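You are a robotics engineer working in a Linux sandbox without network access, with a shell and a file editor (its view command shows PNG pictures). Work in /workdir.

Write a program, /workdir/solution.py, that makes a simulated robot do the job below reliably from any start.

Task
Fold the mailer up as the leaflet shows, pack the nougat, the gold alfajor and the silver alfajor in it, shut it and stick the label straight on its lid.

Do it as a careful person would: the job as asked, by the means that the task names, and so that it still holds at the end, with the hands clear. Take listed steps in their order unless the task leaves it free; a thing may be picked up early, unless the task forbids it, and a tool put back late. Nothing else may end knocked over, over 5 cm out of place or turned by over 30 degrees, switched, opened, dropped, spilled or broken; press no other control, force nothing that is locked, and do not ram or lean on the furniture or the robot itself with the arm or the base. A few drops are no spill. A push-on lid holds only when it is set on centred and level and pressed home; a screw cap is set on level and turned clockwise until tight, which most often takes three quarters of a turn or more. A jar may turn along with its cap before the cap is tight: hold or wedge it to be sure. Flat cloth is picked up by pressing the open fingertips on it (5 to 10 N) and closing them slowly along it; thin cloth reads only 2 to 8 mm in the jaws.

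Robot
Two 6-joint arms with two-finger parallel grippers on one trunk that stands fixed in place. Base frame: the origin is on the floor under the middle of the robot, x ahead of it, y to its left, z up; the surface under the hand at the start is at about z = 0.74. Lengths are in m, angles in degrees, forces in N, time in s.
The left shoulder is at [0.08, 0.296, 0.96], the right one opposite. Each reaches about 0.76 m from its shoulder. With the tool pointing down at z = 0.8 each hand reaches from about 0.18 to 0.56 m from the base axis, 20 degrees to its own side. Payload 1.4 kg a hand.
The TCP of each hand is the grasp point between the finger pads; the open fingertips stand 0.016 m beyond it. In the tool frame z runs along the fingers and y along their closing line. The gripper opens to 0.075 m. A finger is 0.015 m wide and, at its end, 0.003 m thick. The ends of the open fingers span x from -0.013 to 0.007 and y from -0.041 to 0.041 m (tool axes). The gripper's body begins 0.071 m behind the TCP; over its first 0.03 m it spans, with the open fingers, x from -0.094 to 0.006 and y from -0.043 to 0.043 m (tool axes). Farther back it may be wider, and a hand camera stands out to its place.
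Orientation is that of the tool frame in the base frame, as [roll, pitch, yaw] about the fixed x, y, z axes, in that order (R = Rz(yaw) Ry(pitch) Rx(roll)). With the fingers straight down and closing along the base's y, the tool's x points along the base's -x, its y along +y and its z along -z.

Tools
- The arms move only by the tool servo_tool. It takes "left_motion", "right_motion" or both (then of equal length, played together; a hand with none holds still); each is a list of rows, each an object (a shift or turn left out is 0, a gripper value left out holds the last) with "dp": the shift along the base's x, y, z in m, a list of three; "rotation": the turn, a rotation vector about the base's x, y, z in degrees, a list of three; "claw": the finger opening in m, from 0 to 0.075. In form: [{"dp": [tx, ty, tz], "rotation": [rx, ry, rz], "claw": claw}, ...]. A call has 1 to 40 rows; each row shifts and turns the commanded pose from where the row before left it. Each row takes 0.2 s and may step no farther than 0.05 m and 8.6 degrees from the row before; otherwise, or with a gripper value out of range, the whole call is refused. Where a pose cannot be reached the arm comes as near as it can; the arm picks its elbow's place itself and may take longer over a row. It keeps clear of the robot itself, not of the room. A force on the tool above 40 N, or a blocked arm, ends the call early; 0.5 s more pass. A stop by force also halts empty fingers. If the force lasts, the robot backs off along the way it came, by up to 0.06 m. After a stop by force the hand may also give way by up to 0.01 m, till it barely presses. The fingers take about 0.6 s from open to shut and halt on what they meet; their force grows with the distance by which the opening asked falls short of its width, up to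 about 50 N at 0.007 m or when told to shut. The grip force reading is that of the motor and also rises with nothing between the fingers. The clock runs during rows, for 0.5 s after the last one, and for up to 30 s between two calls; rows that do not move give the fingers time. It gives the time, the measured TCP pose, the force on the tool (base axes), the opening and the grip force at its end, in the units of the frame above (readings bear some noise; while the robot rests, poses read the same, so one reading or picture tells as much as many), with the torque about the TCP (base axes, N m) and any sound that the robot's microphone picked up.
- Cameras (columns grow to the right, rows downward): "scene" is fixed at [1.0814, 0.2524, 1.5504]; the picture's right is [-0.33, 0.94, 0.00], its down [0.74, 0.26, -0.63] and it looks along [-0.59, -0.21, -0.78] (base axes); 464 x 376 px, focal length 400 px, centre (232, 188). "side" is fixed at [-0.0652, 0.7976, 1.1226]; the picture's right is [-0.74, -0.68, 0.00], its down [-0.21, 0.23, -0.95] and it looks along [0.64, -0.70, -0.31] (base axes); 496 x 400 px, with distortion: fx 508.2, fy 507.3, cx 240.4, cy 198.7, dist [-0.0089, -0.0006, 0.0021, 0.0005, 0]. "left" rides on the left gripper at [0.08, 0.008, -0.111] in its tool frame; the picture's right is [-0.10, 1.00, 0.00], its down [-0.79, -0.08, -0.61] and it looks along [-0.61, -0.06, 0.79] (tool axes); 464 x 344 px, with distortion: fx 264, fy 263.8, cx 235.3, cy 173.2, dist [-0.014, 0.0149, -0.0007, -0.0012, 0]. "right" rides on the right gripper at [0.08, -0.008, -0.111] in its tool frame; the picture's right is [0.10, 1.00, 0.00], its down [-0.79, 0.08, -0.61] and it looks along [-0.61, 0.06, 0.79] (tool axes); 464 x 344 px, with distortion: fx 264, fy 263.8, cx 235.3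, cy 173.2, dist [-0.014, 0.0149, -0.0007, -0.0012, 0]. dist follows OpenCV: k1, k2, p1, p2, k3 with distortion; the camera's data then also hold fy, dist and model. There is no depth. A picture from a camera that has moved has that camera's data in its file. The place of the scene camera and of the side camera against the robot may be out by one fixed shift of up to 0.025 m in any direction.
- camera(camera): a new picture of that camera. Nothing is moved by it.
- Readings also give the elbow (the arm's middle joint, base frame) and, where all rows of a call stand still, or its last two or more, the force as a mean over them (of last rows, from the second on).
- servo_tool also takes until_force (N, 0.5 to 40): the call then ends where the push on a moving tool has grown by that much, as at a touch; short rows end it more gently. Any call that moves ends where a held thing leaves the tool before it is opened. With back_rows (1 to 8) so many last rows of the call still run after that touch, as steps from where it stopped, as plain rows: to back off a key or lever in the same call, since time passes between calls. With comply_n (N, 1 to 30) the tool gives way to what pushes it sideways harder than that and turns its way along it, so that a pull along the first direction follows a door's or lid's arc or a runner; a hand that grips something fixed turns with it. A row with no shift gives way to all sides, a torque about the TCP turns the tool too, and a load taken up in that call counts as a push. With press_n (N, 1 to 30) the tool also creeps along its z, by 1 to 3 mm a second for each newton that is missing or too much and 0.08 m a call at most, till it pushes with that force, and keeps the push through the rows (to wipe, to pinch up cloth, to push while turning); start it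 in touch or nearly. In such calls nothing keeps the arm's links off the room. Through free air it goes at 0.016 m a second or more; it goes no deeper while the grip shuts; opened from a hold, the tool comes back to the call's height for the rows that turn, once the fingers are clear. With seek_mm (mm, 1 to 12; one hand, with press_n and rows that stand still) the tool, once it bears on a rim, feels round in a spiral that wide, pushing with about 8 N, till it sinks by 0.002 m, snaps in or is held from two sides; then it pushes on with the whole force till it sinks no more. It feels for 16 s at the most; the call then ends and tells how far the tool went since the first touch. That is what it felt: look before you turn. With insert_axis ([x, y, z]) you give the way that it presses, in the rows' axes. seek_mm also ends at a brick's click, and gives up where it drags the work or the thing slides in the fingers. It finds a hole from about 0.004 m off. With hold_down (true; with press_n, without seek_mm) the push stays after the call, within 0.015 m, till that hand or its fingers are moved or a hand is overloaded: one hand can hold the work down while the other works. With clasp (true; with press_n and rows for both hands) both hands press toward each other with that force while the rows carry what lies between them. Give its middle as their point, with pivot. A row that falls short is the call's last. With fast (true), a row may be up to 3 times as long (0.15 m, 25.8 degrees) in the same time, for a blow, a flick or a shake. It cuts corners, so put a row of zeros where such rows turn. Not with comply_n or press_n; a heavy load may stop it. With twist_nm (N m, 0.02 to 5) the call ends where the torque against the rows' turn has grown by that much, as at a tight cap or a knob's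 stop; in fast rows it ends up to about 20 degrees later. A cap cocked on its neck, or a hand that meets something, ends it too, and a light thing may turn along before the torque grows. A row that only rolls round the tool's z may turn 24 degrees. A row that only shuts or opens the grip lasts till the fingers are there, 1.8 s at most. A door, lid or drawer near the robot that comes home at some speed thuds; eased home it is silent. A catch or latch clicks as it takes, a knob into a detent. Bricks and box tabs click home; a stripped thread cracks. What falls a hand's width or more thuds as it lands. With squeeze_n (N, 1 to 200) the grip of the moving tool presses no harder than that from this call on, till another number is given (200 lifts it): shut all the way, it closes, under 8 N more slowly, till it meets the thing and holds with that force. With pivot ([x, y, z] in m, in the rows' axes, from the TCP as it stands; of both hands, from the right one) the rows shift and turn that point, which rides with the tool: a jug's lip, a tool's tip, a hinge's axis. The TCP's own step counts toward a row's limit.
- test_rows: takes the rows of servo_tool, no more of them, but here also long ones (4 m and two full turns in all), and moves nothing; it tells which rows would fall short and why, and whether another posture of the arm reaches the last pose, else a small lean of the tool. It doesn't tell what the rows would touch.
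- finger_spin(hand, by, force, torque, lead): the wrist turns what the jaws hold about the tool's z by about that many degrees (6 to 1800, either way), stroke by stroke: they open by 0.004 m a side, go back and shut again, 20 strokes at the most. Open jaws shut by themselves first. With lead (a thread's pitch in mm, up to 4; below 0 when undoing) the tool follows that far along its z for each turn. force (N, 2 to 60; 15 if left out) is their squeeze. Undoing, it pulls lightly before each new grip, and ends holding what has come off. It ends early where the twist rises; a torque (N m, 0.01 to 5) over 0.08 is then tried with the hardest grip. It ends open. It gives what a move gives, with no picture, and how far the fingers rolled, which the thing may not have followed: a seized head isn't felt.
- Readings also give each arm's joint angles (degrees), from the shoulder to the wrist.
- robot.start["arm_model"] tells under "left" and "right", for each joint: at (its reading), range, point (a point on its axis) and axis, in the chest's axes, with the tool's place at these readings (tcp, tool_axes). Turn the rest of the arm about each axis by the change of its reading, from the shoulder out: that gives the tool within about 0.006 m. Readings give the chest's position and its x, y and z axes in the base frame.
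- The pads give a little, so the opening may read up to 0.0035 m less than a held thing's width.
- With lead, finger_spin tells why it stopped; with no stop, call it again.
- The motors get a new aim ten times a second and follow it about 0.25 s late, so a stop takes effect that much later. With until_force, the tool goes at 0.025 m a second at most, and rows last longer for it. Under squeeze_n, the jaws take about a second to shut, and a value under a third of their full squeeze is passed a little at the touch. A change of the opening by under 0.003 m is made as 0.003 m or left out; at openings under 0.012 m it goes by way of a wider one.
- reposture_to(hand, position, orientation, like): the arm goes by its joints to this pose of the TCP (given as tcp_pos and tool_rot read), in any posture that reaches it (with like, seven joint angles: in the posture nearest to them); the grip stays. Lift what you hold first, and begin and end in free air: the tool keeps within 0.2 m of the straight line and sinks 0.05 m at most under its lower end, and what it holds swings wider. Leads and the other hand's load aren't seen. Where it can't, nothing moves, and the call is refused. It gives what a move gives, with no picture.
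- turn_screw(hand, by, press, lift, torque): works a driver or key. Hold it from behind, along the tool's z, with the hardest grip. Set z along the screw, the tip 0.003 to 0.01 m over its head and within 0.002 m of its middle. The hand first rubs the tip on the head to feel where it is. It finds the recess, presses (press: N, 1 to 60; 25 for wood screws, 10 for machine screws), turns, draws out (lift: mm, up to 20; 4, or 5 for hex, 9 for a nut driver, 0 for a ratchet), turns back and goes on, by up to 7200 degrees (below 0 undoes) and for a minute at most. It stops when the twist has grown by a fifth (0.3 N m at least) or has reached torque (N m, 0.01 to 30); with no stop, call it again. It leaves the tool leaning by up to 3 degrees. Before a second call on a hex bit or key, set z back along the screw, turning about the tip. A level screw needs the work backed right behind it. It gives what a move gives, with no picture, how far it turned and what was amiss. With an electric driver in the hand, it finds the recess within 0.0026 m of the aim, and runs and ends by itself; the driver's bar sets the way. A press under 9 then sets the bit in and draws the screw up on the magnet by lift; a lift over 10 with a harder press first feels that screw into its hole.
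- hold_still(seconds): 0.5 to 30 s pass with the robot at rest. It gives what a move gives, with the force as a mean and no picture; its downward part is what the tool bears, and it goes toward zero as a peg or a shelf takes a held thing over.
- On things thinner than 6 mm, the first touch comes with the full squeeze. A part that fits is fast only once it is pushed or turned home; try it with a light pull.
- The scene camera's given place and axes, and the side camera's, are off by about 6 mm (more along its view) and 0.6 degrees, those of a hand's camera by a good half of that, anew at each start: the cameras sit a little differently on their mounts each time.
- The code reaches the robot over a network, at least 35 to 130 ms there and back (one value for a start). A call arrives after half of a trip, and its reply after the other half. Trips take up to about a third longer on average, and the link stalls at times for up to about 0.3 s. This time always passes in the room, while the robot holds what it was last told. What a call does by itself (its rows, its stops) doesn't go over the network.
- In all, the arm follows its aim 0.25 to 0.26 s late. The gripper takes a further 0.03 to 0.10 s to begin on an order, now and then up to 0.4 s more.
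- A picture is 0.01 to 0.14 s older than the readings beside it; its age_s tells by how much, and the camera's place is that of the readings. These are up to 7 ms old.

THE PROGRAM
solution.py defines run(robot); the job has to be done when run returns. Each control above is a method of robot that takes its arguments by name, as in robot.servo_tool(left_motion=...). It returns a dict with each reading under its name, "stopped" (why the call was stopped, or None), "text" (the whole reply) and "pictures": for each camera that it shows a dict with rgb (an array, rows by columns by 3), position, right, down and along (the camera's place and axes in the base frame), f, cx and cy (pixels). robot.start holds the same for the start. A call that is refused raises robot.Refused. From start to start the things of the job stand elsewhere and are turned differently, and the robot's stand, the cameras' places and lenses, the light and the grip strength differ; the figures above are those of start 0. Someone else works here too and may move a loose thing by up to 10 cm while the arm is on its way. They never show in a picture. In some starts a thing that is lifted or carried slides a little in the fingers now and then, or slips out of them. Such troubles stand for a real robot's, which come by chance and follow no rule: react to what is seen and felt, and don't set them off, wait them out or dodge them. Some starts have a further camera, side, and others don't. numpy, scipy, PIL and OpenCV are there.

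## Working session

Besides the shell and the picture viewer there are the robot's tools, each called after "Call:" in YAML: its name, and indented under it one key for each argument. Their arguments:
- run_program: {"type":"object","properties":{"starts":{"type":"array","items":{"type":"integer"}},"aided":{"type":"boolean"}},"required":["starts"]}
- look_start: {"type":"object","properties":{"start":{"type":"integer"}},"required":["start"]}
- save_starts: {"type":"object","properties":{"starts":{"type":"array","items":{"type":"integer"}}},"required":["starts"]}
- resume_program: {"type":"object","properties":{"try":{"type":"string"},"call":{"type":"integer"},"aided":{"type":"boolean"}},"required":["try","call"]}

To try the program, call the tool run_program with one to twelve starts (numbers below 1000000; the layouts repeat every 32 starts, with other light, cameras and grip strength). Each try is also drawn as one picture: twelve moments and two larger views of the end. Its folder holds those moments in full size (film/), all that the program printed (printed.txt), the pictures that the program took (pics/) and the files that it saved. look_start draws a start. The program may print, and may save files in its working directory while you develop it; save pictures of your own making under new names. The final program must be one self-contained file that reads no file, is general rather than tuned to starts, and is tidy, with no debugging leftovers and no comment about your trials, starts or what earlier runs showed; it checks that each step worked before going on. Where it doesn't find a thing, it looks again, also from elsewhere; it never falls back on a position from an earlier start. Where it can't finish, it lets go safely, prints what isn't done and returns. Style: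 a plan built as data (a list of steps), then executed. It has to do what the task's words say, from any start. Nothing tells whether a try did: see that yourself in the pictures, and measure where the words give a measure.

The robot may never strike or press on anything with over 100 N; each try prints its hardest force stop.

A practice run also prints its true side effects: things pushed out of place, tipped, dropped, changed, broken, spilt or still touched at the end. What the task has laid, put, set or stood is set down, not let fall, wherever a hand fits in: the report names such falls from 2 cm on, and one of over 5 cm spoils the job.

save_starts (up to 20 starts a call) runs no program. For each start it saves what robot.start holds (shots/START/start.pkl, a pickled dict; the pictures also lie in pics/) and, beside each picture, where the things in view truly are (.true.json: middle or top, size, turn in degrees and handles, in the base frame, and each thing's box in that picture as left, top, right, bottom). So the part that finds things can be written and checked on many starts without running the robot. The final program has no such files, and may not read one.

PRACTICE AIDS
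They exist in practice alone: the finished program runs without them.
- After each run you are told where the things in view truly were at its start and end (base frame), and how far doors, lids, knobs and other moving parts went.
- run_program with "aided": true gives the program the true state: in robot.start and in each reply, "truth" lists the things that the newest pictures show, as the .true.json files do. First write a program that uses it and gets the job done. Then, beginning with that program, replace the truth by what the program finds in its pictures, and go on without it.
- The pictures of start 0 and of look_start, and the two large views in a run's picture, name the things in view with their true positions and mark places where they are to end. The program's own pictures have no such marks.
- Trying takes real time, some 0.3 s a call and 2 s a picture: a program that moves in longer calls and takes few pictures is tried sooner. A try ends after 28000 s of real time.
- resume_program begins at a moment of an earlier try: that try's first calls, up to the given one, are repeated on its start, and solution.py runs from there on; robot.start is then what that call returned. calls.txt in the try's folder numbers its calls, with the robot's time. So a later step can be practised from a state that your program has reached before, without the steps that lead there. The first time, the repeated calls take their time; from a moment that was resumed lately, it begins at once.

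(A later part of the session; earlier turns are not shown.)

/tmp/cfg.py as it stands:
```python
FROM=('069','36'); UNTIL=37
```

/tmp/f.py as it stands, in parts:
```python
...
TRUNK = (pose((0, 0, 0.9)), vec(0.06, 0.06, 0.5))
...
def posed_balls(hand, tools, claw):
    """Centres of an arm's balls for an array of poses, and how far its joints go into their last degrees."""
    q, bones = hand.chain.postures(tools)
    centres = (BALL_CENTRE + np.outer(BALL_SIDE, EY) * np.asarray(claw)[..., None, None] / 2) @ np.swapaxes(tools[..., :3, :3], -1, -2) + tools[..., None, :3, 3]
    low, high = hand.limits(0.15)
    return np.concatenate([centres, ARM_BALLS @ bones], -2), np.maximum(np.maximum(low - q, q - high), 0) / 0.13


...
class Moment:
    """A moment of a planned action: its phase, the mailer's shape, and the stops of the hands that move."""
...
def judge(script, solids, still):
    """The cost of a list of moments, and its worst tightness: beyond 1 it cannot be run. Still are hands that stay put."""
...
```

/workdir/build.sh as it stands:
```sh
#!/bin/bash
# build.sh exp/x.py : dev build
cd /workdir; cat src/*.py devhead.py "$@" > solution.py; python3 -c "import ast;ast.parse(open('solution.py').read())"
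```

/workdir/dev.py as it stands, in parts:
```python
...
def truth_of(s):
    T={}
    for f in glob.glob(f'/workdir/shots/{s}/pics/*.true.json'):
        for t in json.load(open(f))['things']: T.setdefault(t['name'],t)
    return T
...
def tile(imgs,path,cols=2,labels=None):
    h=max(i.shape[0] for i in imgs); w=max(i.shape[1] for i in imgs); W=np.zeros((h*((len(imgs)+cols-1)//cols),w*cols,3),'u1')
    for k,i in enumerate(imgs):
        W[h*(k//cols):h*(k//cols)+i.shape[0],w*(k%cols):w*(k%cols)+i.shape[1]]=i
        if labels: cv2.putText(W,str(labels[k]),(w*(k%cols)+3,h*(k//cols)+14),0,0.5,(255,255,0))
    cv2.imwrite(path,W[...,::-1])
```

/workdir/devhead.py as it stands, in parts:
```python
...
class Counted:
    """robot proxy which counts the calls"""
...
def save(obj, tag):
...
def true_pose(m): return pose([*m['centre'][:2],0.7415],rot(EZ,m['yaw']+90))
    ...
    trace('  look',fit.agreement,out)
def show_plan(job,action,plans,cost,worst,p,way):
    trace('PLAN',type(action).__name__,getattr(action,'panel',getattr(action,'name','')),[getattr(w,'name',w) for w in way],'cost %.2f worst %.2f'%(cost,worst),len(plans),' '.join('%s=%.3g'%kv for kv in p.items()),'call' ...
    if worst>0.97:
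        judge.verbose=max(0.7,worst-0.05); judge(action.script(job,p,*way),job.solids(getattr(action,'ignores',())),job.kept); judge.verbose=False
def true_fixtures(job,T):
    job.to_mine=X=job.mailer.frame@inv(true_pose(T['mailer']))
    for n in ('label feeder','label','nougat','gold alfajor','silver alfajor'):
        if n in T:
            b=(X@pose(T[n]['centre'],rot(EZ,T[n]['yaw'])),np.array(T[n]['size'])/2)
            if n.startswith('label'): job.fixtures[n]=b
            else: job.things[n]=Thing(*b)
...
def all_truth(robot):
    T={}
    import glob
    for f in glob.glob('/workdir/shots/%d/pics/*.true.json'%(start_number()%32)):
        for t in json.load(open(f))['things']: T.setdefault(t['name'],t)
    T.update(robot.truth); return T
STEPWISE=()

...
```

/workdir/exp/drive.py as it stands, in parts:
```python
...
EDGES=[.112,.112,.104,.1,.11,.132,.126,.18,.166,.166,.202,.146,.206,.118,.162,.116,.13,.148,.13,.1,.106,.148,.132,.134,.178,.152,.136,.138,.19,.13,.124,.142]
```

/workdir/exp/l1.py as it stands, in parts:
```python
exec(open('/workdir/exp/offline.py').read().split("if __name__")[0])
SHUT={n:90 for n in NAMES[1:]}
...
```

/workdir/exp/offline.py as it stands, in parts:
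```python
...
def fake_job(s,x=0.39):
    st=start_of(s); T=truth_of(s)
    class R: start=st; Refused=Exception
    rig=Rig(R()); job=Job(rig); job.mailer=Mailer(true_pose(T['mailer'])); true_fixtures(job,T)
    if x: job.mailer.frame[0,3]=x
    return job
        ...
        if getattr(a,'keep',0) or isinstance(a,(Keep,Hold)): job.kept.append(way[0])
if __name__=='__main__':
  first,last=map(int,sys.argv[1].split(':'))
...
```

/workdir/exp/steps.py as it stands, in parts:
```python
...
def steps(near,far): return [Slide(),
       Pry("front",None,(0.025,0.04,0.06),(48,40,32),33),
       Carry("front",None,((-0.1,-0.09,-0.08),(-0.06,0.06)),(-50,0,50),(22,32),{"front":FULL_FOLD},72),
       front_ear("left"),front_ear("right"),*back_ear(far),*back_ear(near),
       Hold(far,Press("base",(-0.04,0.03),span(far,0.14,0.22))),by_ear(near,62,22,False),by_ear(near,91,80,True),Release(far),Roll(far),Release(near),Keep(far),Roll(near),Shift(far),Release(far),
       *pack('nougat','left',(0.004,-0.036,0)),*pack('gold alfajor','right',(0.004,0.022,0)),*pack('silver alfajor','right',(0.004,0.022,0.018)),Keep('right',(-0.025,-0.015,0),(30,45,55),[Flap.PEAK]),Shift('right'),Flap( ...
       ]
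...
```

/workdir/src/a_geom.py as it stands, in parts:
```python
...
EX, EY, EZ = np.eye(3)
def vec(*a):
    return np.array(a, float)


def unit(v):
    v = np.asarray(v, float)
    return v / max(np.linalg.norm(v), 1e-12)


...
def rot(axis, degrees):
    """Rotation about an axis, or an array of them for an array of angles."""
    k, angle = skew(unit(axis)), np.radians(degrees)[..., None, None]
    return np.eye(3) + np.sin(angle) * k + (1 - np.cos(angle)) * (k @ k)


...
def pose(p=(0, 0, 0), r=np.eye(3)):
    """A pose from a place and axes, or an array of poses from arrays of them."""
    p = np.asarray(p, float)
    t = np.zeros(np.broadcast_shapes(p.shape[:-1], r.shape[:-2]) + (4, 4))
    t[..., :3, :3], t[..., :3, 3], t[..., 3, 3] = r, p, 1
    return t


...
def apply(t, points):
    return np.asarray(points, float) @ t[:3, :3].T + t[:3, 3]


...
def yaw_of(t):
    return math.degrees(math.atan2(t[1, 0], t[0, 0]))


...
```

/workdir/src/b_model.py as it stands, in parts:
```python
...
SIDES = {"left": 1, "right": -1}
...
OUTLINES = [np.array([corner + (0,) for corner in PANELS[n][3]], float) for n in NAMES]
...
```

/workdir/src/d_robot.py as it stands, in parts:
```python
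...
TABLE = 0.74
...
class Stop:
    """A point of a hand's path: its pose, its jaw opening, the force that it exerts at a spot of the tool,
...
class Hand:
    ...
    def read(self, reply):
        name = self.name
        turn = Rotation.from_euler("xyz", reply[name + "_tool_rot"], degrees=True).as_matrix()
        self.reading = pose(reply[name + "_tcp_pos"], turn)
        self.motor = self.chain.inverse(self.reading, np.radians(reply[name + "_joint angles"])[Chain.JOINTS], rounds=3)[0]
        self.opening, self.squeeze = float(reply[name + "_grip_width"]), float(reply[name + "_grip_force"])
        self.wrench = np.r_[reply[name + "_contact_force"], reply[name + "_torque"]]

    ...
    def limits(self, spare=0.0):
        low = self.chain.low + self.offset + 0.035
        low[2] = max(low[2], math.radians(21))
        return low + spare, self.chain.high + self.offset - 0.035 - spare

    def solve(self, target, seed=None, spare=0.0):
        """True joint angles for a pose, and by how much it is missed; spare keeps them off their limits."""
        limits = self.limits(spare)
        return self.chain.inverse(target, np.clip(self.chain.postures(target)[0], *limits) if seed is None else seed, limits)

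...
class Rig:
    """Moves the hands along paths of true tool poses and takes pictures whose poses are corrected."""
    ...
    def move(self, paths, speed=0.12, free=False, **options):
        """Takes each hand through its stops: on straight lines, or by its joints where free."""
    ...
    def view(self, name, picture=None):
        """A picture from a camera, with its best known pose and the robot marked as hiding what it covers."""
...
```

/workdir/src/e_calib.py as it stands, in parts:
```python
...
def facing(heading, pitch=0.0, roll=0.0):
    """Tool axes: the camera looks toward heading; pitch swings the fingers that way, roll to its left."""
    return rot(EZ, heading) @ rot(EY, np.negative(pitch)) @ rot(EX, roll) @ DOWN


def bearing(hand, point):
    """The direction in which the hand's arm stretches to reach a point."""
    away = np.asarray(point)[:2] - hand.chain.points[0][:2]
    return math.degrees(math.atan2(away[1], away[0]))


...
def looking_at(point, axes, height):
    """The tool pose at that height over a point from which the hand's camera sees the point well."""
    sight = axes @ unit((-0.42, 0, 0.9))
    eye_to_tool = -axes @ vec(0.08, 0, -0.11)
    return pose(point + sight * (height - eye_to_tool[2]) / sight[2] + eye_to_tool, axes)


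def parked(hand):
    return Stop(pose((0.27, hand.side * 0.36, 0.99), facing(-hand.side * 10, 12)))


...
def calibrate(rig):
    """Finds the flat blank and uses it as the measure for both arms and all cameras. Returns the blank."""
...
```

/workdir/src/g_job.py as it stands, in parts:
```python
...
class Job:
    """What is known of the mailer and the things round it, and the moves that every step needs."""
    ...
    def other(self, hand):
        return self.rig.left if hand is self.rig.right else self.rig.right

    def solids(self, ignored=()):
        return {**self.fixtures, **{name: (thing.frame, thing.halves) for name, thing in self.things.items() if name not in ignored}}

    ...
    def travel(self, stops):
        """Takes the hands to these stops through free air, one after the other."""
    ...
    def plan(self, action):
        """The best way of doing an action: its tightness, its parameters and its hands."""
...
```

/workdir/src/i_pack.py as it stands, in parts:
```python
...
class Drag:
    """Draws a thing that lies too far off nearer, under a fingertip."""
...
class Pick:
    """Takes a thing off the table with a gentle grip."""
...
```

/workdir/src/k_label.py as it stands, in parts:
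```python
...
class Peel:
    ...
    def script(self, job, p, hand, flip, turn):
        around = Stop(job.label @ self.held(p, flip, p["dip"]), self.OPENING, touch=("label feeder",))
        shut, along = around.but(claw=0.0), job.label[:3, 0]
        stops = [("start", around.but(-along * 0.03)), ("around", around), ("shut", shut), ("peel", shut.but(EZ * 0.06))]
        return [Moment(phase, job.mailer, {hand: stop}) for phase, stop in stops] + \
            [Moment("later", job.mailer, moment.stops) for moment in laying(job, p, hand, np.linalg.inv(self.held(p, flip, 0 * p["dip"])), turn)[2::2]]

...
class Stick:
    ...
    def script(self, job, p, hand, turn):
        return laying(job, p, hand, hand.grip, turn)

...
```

View /tmp/m.png

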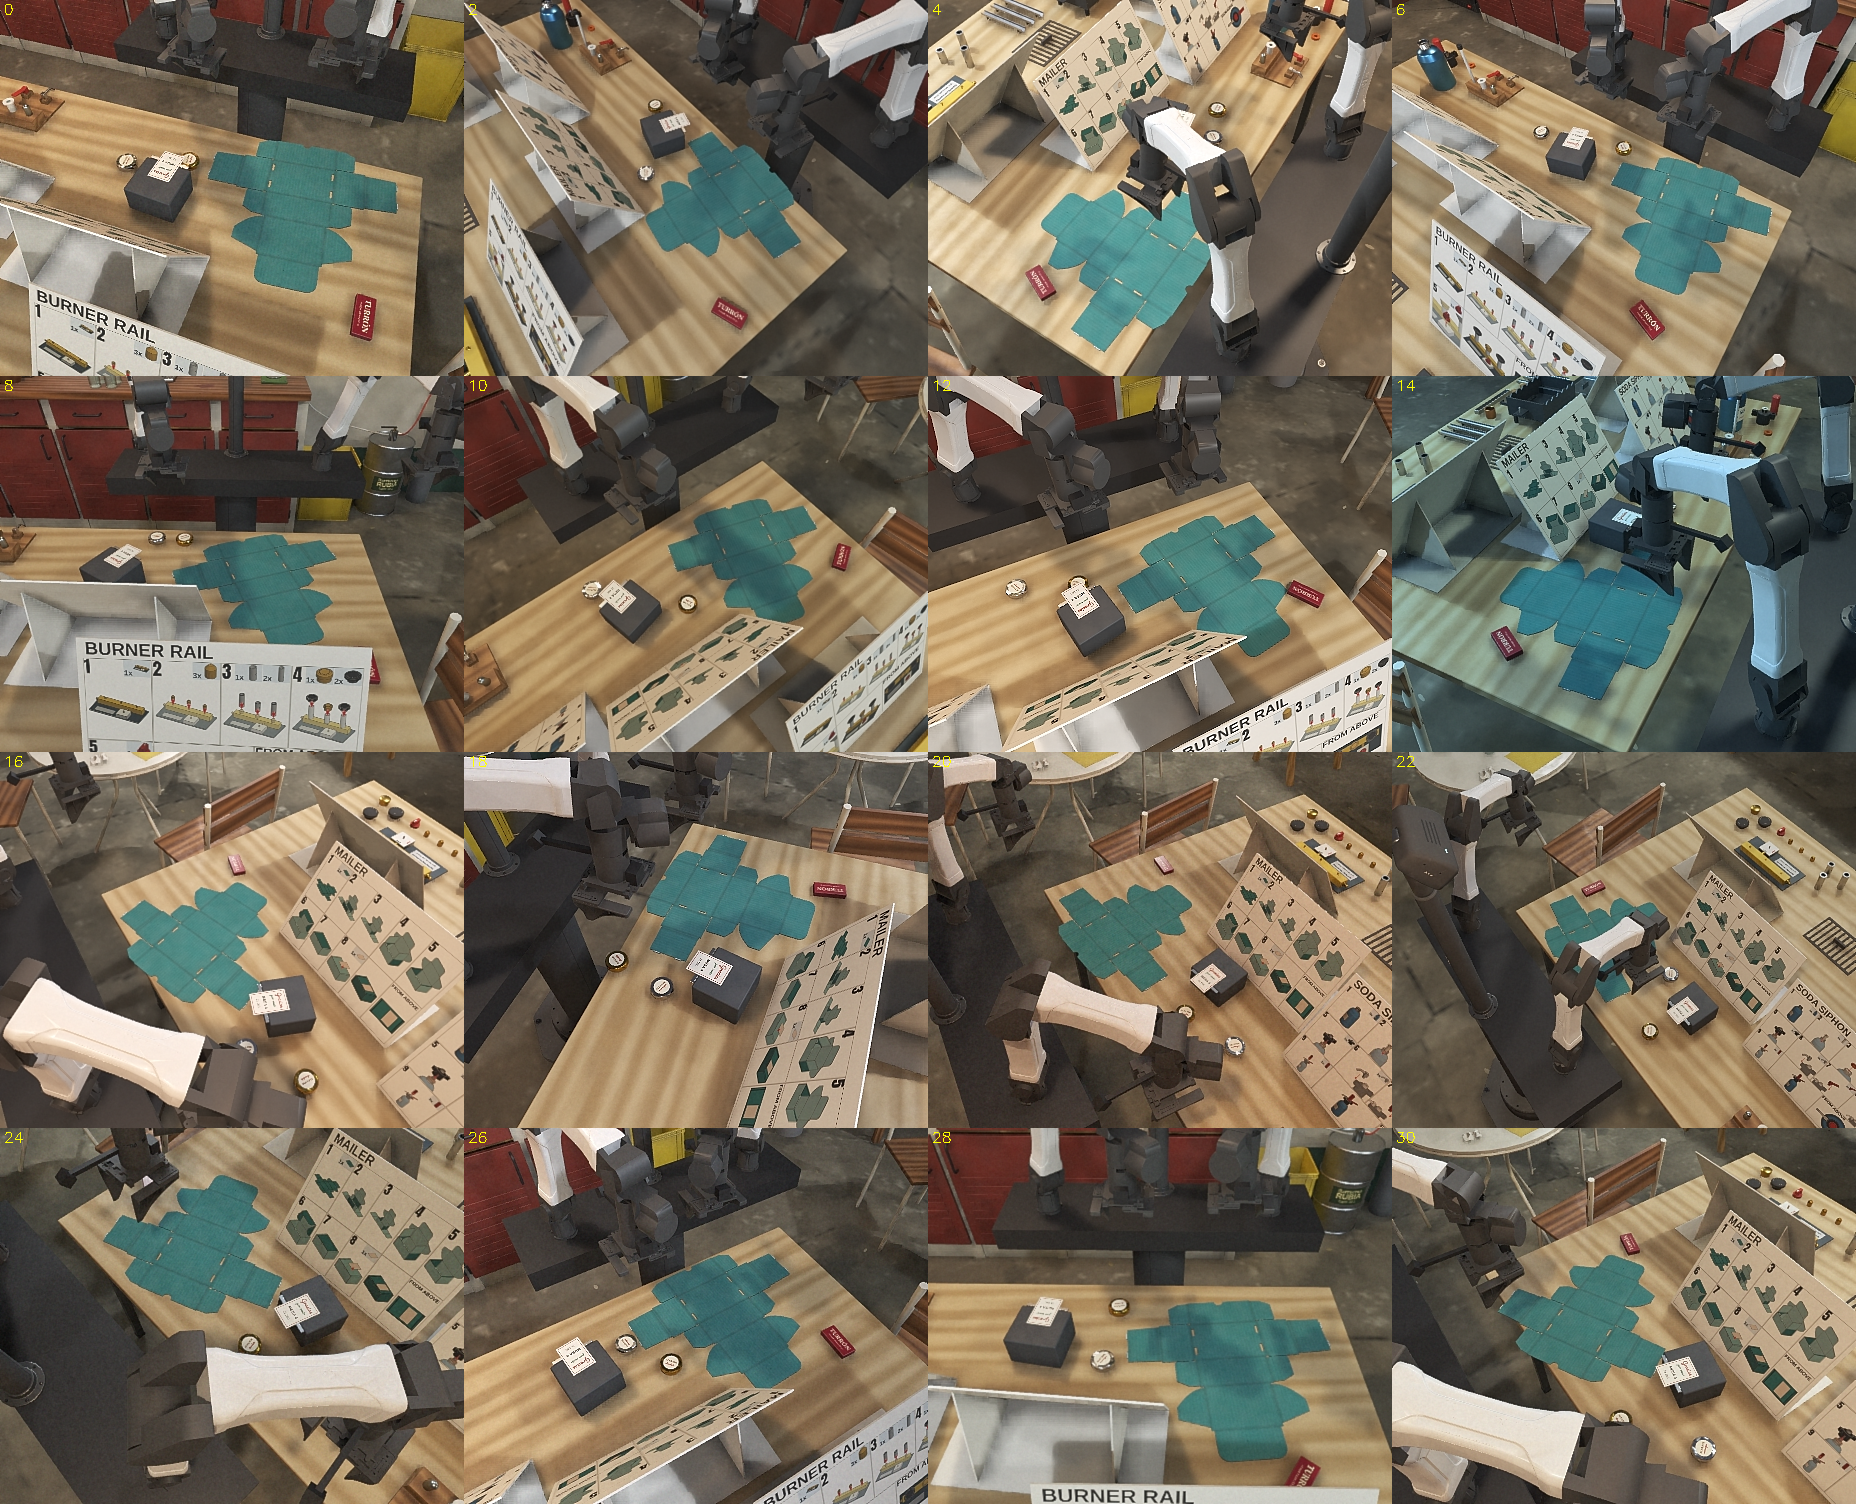

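```bash
cd /workdir; cat > exp/lay.py <<'E'
exec(open('/workdir/exp/offline.py').read().split("if __name__")[0])
exec([l for l in open('/workdir/exp/drive.py') if l.startswith('EDGES')][0])
def draw(s,extra=()):
    T=truth_of(s); S=330; im=np.full((250,360,3),255,'u1')
    px=lambda P: np.round(np.c_[(0.5-np.asarray(P)[:,1])*S,(0.85-np.asarray(P)[:,0])*S]).astype(np.int32)
    F=true_pose(T['mailer']); e=F[0,3]-EDGES[s]
    cv2.line(im,*map(tuple,px([[e,1],[e,-1]])),(150,100,50),1)
    for o in OUTLINES: cv2.fillPoly(im,[px(apply(F,o))],(90,190,190))
    for G in extra:
        for o in OUTLINES: cv2.polylines(im,[px(apply(G,o))],True,(0,0,200))
    for n,c in (('label feeder',(70,70,70)),('label',(200,200,255)),('nougat',(200,0,0)),('gold alfajor',(220,170,0)),('silver alfajor',(150,150,150)),('leaflet',(0,150,0))):
        if n in T:
            t=T[n]; G=pose(t['centre'],rot(EZ,t['yaw'])); a,b=np.array(t['size'][:2])/2
            if 'alfajor' in n: cv2.circle(im,tuple(px([t['centre']])[0]),int(a*S),c,-1)
            elif n=='leaflet': cv2.polylines(im,[px(apply(G,[(a,b,0),(-a,b,0),(-a,-b,0),(a,-b,0)]))],True,c)
            else: cv2.fillPoly(im,[px(apply(G,[(a,b,0),(-a,b,0),(-a,-b,0),(a,-b,0)]))],c)
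    for y in (0.3,-0.3,0): cv2.circle(im,tuple(px([[0.11,y]])[0]),3,(0,0,0),-1)
    cv2.drawMarker(im,tuple(px([[0.425,0]])[0]),(255,0,255),0,8)
    cv2.putText(im,'%d %.2f %.2f %d e%.2f'%(s,*F[:2,3],yaw_of(F),e),(3,12),0,0.42,(0,0,0)); cv2.rectangle(im,(0,0),(359,249),(0,0,0)); return im
if __name__=='__main__':
    tile([draw(s) for s in range(32)],'/tmp/m.png',5)
    print([ (s,truth_of(s)['leaflet']) for s in range(32) if 'leaflet' in truth_of(s)][:3]); print([s for s in range(32) if 'leaflet' not in truth_of(s)])
E
python3 exp/lay.py
```

```text
[]
[0, 1, 2, 3, 4, 5, 6, 7, 8, 9, 10, 11, 12, 13, 14, 15, 16, 17, 18, 19, 20, 21, 22, 23, 24, 25, 26, 27, 28, 29, 30, 31]
```

View /tmp/m.png

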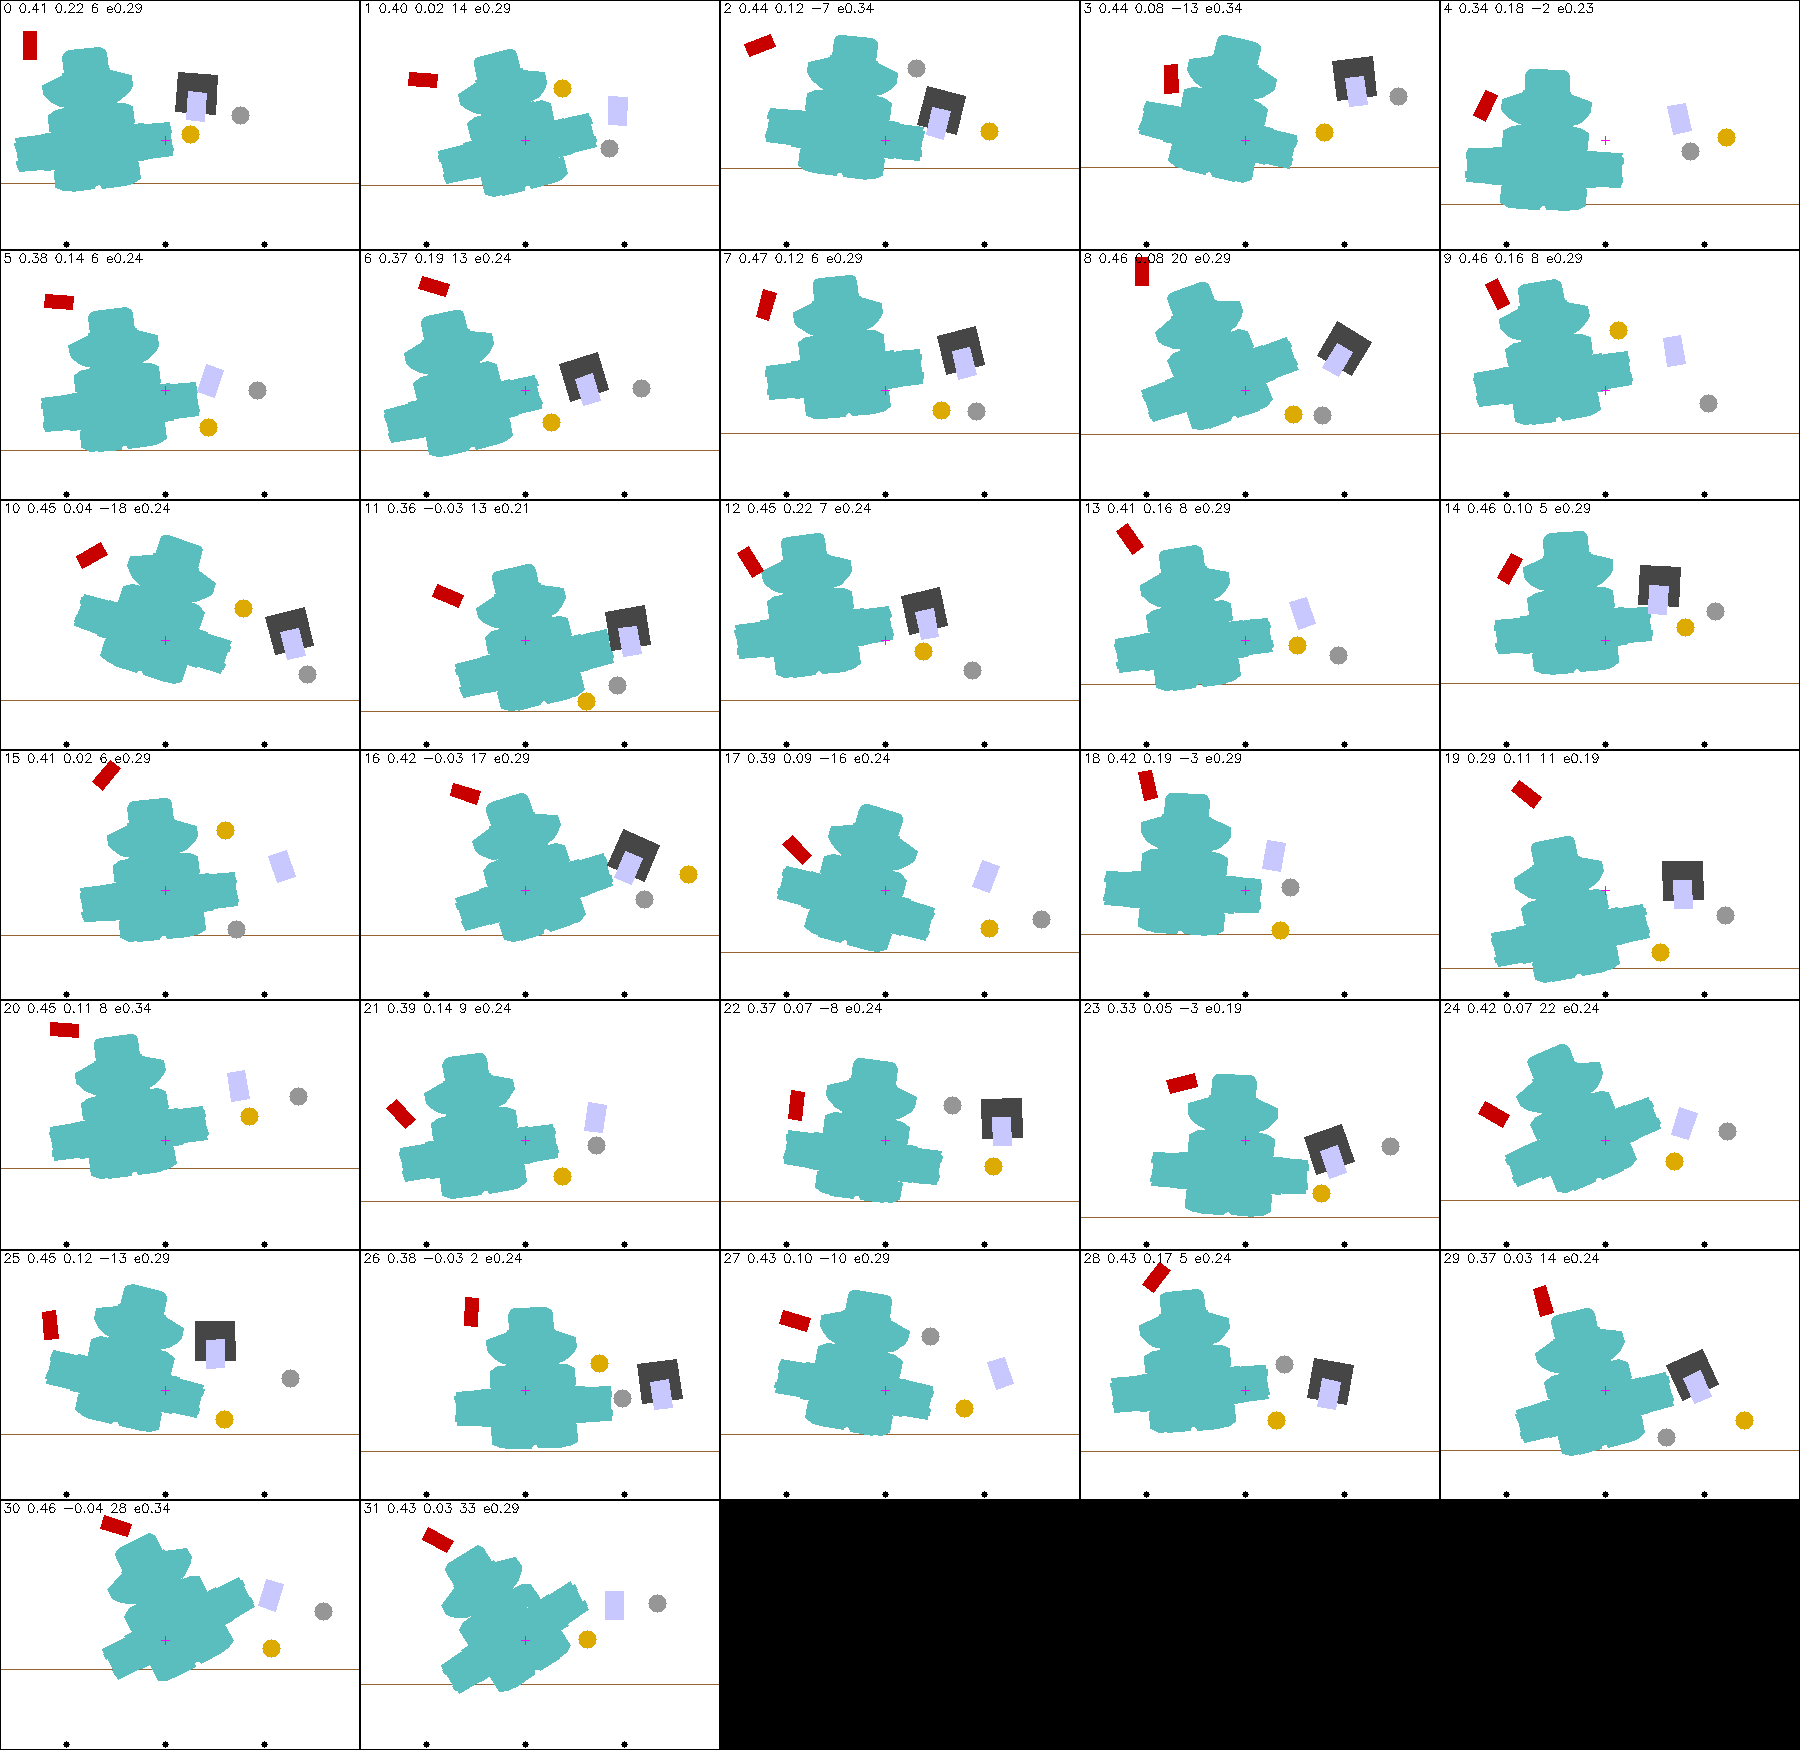

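```bash
cd /workdir; cat > exp/sv.py <<'E'
SURVEY = [((0.29, 0.30, 1.02, 0, -20), (0.29, -0.25, 1.02, 0, -20)), ((0.48, 0.30, 1.03, 0, 2), (0.45, -0.27, 1.04, 0, -5)),
          ((0.44, 0.10, 1.04, -55, 0), (0.40, -0.48, 1.03, 45, 0))]
def survey_views(rig):
    views=[rig.view(rig.fixed[0])]
    for pair in SURVEY:
        rig.move({hand: Stop(pose(s[:3], facing(*s[3:])), 0.0) for hand, s in zip(rig.hands.values(), pair)}, 0.25, free=True)
        views+=[rig.view(name) for name in SIDES]
    return views
def slim(v):
    return dict(rgb=v.rgb.astype('u1'),hidden=v.hidden,pose=v.pose,focal=v.focal,centre=v.centre,dist=v.dist,name=v.name,card_green=v.card_green)
def run(robot):
    rig=Rig(Counted(robot)); job=Job(rig); T=all_truth(rig.robot)
    job.mailer=calibrate(rig); true_fixtures(job,T); save(job,'0')
    D={'survey':[slim(v) for v in survey_views(rig)],'to_mine':job.to_mine,'mailer':job.mailer.frame}
    T=all_truth(rig.robot); D['truth']=T
    job.label=job.fixtures.pop('label')[0]@pose(r=rot(EZ,90))
    job.fixtures['label feeder']=(job.label@pose((0.041,0,-0.0375)),vec(0.06,0.06,0.0375))
    for name,side in (('nougat','left'),('gold alfajor','right'),('silver alfajor','right')):
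        if name not in job.things: continue
        a=Pick(name,side)
        if job.plan(a)[0]>0.7: a=Drag(name,side)
        worst,p,way=job.plan(a)
        try:
            job.travel({job.other(way[0]):parked(job.other(way[0])),**a.script(job,p,*way)[0].stops})
            D[name]=[slim(rig.view(side))]
        except Unfinished as e: print(e)
    pickle.dump(D,open('data.pkl','wb'))
E
cat > /tmp/t.py <<'E'
exec(open('/workdir/exp/offline.py').read().split("if __name__")[0]); exec(open('/workdir/exp/sv.py').read())
job=fake_job(0)
for pair in SURVEY:
    st={h:Stop(pose(s[:3],facing(*s[3:])),0.0) for h,s in zip(job.rig.hands.values(),pair)}
    print([(round(h.solve(s.tool,spare=0.05)[1],4),np.degrees(h.solve(s.tool)[0]).round()) for h,s in st.items()],judge([Moment('',job.mailer,st)],job.solids(),[]))
E
python3 /tmp/t.py; sed -i 's/^def show_plan(job,action,plans,cost,worst,p,way):/def show_plan(job,action,plans,cost,worst,p,way):\n    if QUIET: return/; s/^STEPWISE=()/STEPWISE=(); QUIET=False/' devhead.py; echo "QUIET=True" > /tmp/cfg.py; ./build.sh /tmp/cfg.py exp/sv.py
```

```text
[(0.0542, array([ 0.,  9., 96., 86., 90.,  0.])), (0.0537, array([ 9., 10., 95., 86., 87.,  9.]))] (np.float64(21.70099355543058), np.float64(3.1453661671052395))
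[(0.1048, array([ 0., 52., 21., 86., 90.,  0.])), (0.1439, array([ 4., 52., 21., 86., 89.,  4.]))] (np.float64(209.57753865434844), np.float64(10.083718965378354))
[(0.1078, array([ 30.,  52.,  21.,  86.,  91., -24.])), (0.0243, array([-22.,  25.,  64.,  86.,  91., -67.]))] (np.float64(263.78358509855946), np.float64(15.200038840418523))
```

```bash
cd /workdir; cat > /tmp/t.py <<'E'
exec(open('/workdir/exp/offline.py').read().split("if __name__")[0])
job=fake_job(0); h=job.rig.right
print(np.degrees(h.limits()).round())
for P in ((0.25,-0.25),(0.4,-0.15),(0.4,-0.4),(0.58,-0.2),(0.58,-0.42),(0.7,-0.25)):
  for turn,swing in ((0,0),(85,-10),(-85,-10),(110,-5)):
    out=[]
    for H in (0.2,0.27):
      point=vec(*P,TABLE)
      for lean in range(-20,60,3):
        b=bearing(h,point); t=looking_at(point,rot(rot(EZ,b)@EY,-lean)@facing(b+turn,swing),H)
        if judge([Moment('',job.mailer,{h:Stop(t,0.0)})],{'trunk':TRUNK},[])[1]<0.6: break
      cam=apply(t,(0.08,0,-0.11)); out.append('lean %d tcp %s cam %s obl %.0f'%(lean,t[:3,3].round(2),cam.round(2),np.degrees(np.arccos(unit(cam-point)[2]))))
    print(P,turn,*out,sep=' | ')
E
python3 /tmp/t.py
```

```text
[[-146.  -86.   21.  -86.    4. -116.]
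 [ 171.  116.  173.   86.  176.  116.]]
(0.25, -0.25) | 0 | lean -20 tcp [ 0.26 -0.25  0.94] cam [ 0.22 -0.26  1.07] obl 5 | lean 58 tcp [-1.68 -0.76  1.01] cam [-1.81 -0.79  1.  ] obl 83
(0.25, -0.25) | 85 | lean -14 tcp [ 0.3  -0.27  0.94] cam [ 0.34 -0.32  1.06] obl 20 | lean 58 tcp [-0.16 -0.47  1.01] cam [-0.25 -0.56  1.07] obl 60
(0.25, -0.25) | -85 | lean -14 tcp [ 0.29 -0.21  0.94] cam [ 0.3  -0.15  1.06] obl 20 | lean 58 tcp [-0.21 -0.25  1.01] cam [-0.33 -0.22  1.07] obl 60
(0.25, -0.25) | 110 | lean -17 tcp [ 0.34 -0.28  0.94] cam [ 0.41 -0.32  1.04] obl 30 | lean 58 tcp [-0.05 -0.46  1.01] cam [-0.12 -0.54  1.09] obl 53
(0.4, -0.15) | 0 | lean -8 tcp [ 0.37 -0.16  0.94] cam [ 0.31 -0.19  1.06] obl 17 | lean 4 tcp [ 0.29 -0.2   1.01] cam [ 0.21 -0.23  1.11] obl 29
(0.4, -0.15) | 85 | lean -5 tcp [ 0.42 -0.17  0.94] cam [ 0.45 -0.22  1.06] obl 15 | lean 4 tcp [ 0.4  -0.2   1.01] cam [ 0.41 -0.26  1.13] obl 16
(0.4, -0.15) | -85 | lean -5 tcp [ 0.4  -0.12  0.94] cam [ 0.38 -0.06  1.06] obl 15 | lean 4 tcp [ 0.36 -0.12  1.01] cam [ 0.32 -0.07  1.13] obl 16
(0.4, -0.15) | 110 | lean -5 tcp [ 0.45 -0.18  0.94] cam [ 0.51 -0.22  1.05] obl 22 | lean 58 tcp [ 0.13 -0.4   1.01] cam [ 0.08 -0.5   1.09] obl 53
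(0.4, -0.4) | 0 | lean -8 tcp [ 0.37 -0.39  0.94] cam [ 0.31 -0.37  1.06] obl 17 | lean 1 tcp [ 0.3  -0.37  1.01] cam [ 0.22 -0.35  1.12] obl 26
(0.4, -0.4) | 85 | lean -5 tcp [ 0.41 -0.43  0.94] cam [ 0.4  -0.49  1.06] obl 15 | lean 4 tcp [ 0.37 -0.44  1.01] cam [ 0.34 -0.49  1.13] obl 16
(0.4, -0.4) | -85 | lean -5 tcp [ 0.42 -0.38  0.94] cam [ 0.44 -0.32  1.06] obl 15 | lean 4 tcp [ 0.39 -0.35  1.01] cam [ 0.39 -0.29  1.13] obl 16
(0.4, -0.4) | 110 | lean -8 tcp [ 0.43 -0.45  0.94] cam [ 0.45 -0.53  1.05] obl 24 | lean 58 tcp [ 0.03 -0.42  1.01] cam [-0.07 -0.46  1.09] obl 53
(0.58, -0.2) | 0 | lean 7 tcp [ 0.49 -0.22  0.94] cam [ 0.4  -0.24  1.04] obl 32 | lean 10 tcp [ 0.43 -0.23  1.01] cam [ 0.33 -0.25  1.1 ] obl 35
(0.58, -0.2) | 85 | lean 10 tcp [ 0.55 -0.23  0.94] cam [ 0.53 -0.3   1.06] obl 19 | lean 13 tcp [ 0.52 -0.26  1.01] cam [ 0.5  -0.32  1.13] obl 21
(0.58, -0.2) | -85 | lean 10 tcp [ 0.54 -0.18  0.94] cam [ 0.5  -0.13  1.06] obl 19 | lean 13 tcp [ 0.51 -0.17  1.01] cam [ 0.46 -0.11  1.13] obl 21
(0.58, -0.2) | 110 | lean 7 tcp [ 0.58 -0.24  0.94] cam [ 0.6  -0.31  1.06] obl 19 | lean 13 tcp [ 0.56 -0.27  1.01] cam [ 0.57 -0.34  1.13] obl 20
(0.58, -0.42) | 0 | lean 7 tcp [ 0.49 -0.4   0.94] cam [ 0.4  -0.38  1.04] obl 32 | lean 10 tcp [ 0.43 -0.38  1.01] cam [ 0.33 -0.36  1.1 ] obl 35
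(0.58, -0.42) | 85 | lean 10 tcp [ 0.54 -0.44  0.94] cam [ 0.5  -0.49  1.06] obl 19 | lean 13 tcp [ 0.5  -0.45  1.01] cam [ 0.46 -0.5   1.13] obl 21
(0.58, -0.42) | -85 | lean 10 tcp [ 0.55 -0.38  0.94] cam [ 0.54 -0.32  1.06] obl 19 | lean 13 tcp [ 0.53 -0.36  1.01] cam [ 0.51 -0.29  1.13] obl 21
(0.58, -0.42) | 110 | lean 7 tcp [ 0.56 -0.46  0.94] cam [ 0.56 -0.53  1.06] obl 19 | lean 13 tcp [ 0.53 -0.48  1.01] cam [ 0.51 -0.54  1.13] obl 20
(0.7, -0.25) | 0 | lean 16 tcp [ 0.56 -0.26  0.94] cam [ 0.45 -0.27  1.02] obl 41 | lean 16 tcp [ 0.5  -0.27  1.01] cam [ 0.39 -0.27  1.09] obl 41
(0.7, -0.25) | 85 | lean 22 tcp [ 0.62 -0.29  0.94] cam [ 0.57 -0.35  1.05] obl 27 | lean 22 tcp [ 0.59 -0.31  1.01] cam [ 0.54 -0.37  1.12] obl 27
(0.7, -0.25) | -85 | lean 22 tcp [ 0.61 -0.23  0.94] cam [ 0.56 -0.17  1.05] obl 27 | lean 22 tcp [ 0.58 -0.21  1.01] cam [ 0.53 -0.15  1.12] obl 27
(0.7, -0.25) | 110 | lean 19 tcp [ 0.65 -0.3   0.94] cam [ 0.64 -0.37  1.06] obl 22 | lean 22 tcp [ 0.62 -0.33  1.01] cam [ 0.61 -0.39  1.13] obl 24
```

```bash
cd /workdir; python3 - <<'E'
s=open('exp/sv.py').read()
a=s.index('def slim')
s='''SURVEY = [((0.26, 0.3, 0), (0.26, -0.22, 0)), ((0.55, 0.42, 85), (0.47, -0.18, 85)), ((0.64, 0.28, 0), (0.56, -0.2, 0)), ((0.55, 0.08, -85), (0.48, -0.43, -85))]
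def vantage(hand, point, turn, height=0.24):
    """The most upright pose within reach from which the hand's camera sees a point on the table."""
    point = vec(*point[:2], TABLE)
    for lean in range(-20, 45, 3):
        tool = looking_at(point, rot(rot(EZ, bearing(hand, point)) @ EY, -lean) @ facing(bearing(hand, point) + turn, -abs(turn) / 9), height)
        if posed_balls(hand, tool, 0)[1].max() < 0.6:
            break
    return Stop(tool, 0.0)
def survey_views(rig):
    views=[rig.view(rig.fixed[0])]
    for pair in SURVEY:
        rig.move({hand: vantage(hand, s, s[2]) for hand, s in zip(rig.hands.values(), pair)}, 0.25, free=True)
        views+=[rig.view(name) for name in SIDES]
    return views
'''+s[a:]
open('exp/sv.py','w').write(s)
E
cat > /tmp/t.py <<'E'
exec(open('/workdir/exp/offline.py').read().split("if __name__")[0]); exec(open('/workdir/exp/sv.py').read())
job=fake_job(0)
for pair in SURVEY:
    st={h:vantage(h,s,s[2]) for h,s in zip(job.rig.hands.values(),pair)}
    print([(s.tool[:3,3].round(2),np.degrees(h.solve(s.tool)[0]).round()) for h,s in st.items()],judge([Moment('',job.mailer,st)],job.solids(),[]))
E
python3 /tmp/t.py; ./build.sh /tmp/cfg.py exp/sv.py
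```

```text
[(array([0.2 , 0.3 , 0.98]), array([  0., -15., 118.,  81.,  90.,  -0.])), (array([ 0.22, -0.24,  0.98]), array([ 22.,  -6., 112.,  82.,  90.,   0.]))] (np.float64(0.6779735829980303), np.float64(0.5838299186555711))
[(array([0.52, 0.37, 0.98]), array([-18.,  37.,  59.,  76.,  80.,  81.])), (array([ 0.46, -0.22,  0.98]), array([ 21.,  29.,  70.,  78., 100., -81.]))] (np.float64(0.019329846818122914), np.float64(0.13256163855533537))
[(array([0.49, 0.29, 0.98]), array([ 2., 34., 60., 73., 90., -0.])), (array([ 0.44, -0.22,  0.98]), array([11., 31., 64., 78., 90.,  0.]))] (np.float64(0.001974723255697974), np.float64(0.042369835493254286))
[(array([0.51, 0.14, 0.98]), array([ 28.,  39.,  55.,  74., 100., -81.])), (array([ 0.47, -0.39,  0.98]), array([-21.,  33.,  65.,  80.,  80.,  81.]))] (np.float64(0.15446571976123816), np.float64(0.37473107904352637))
```

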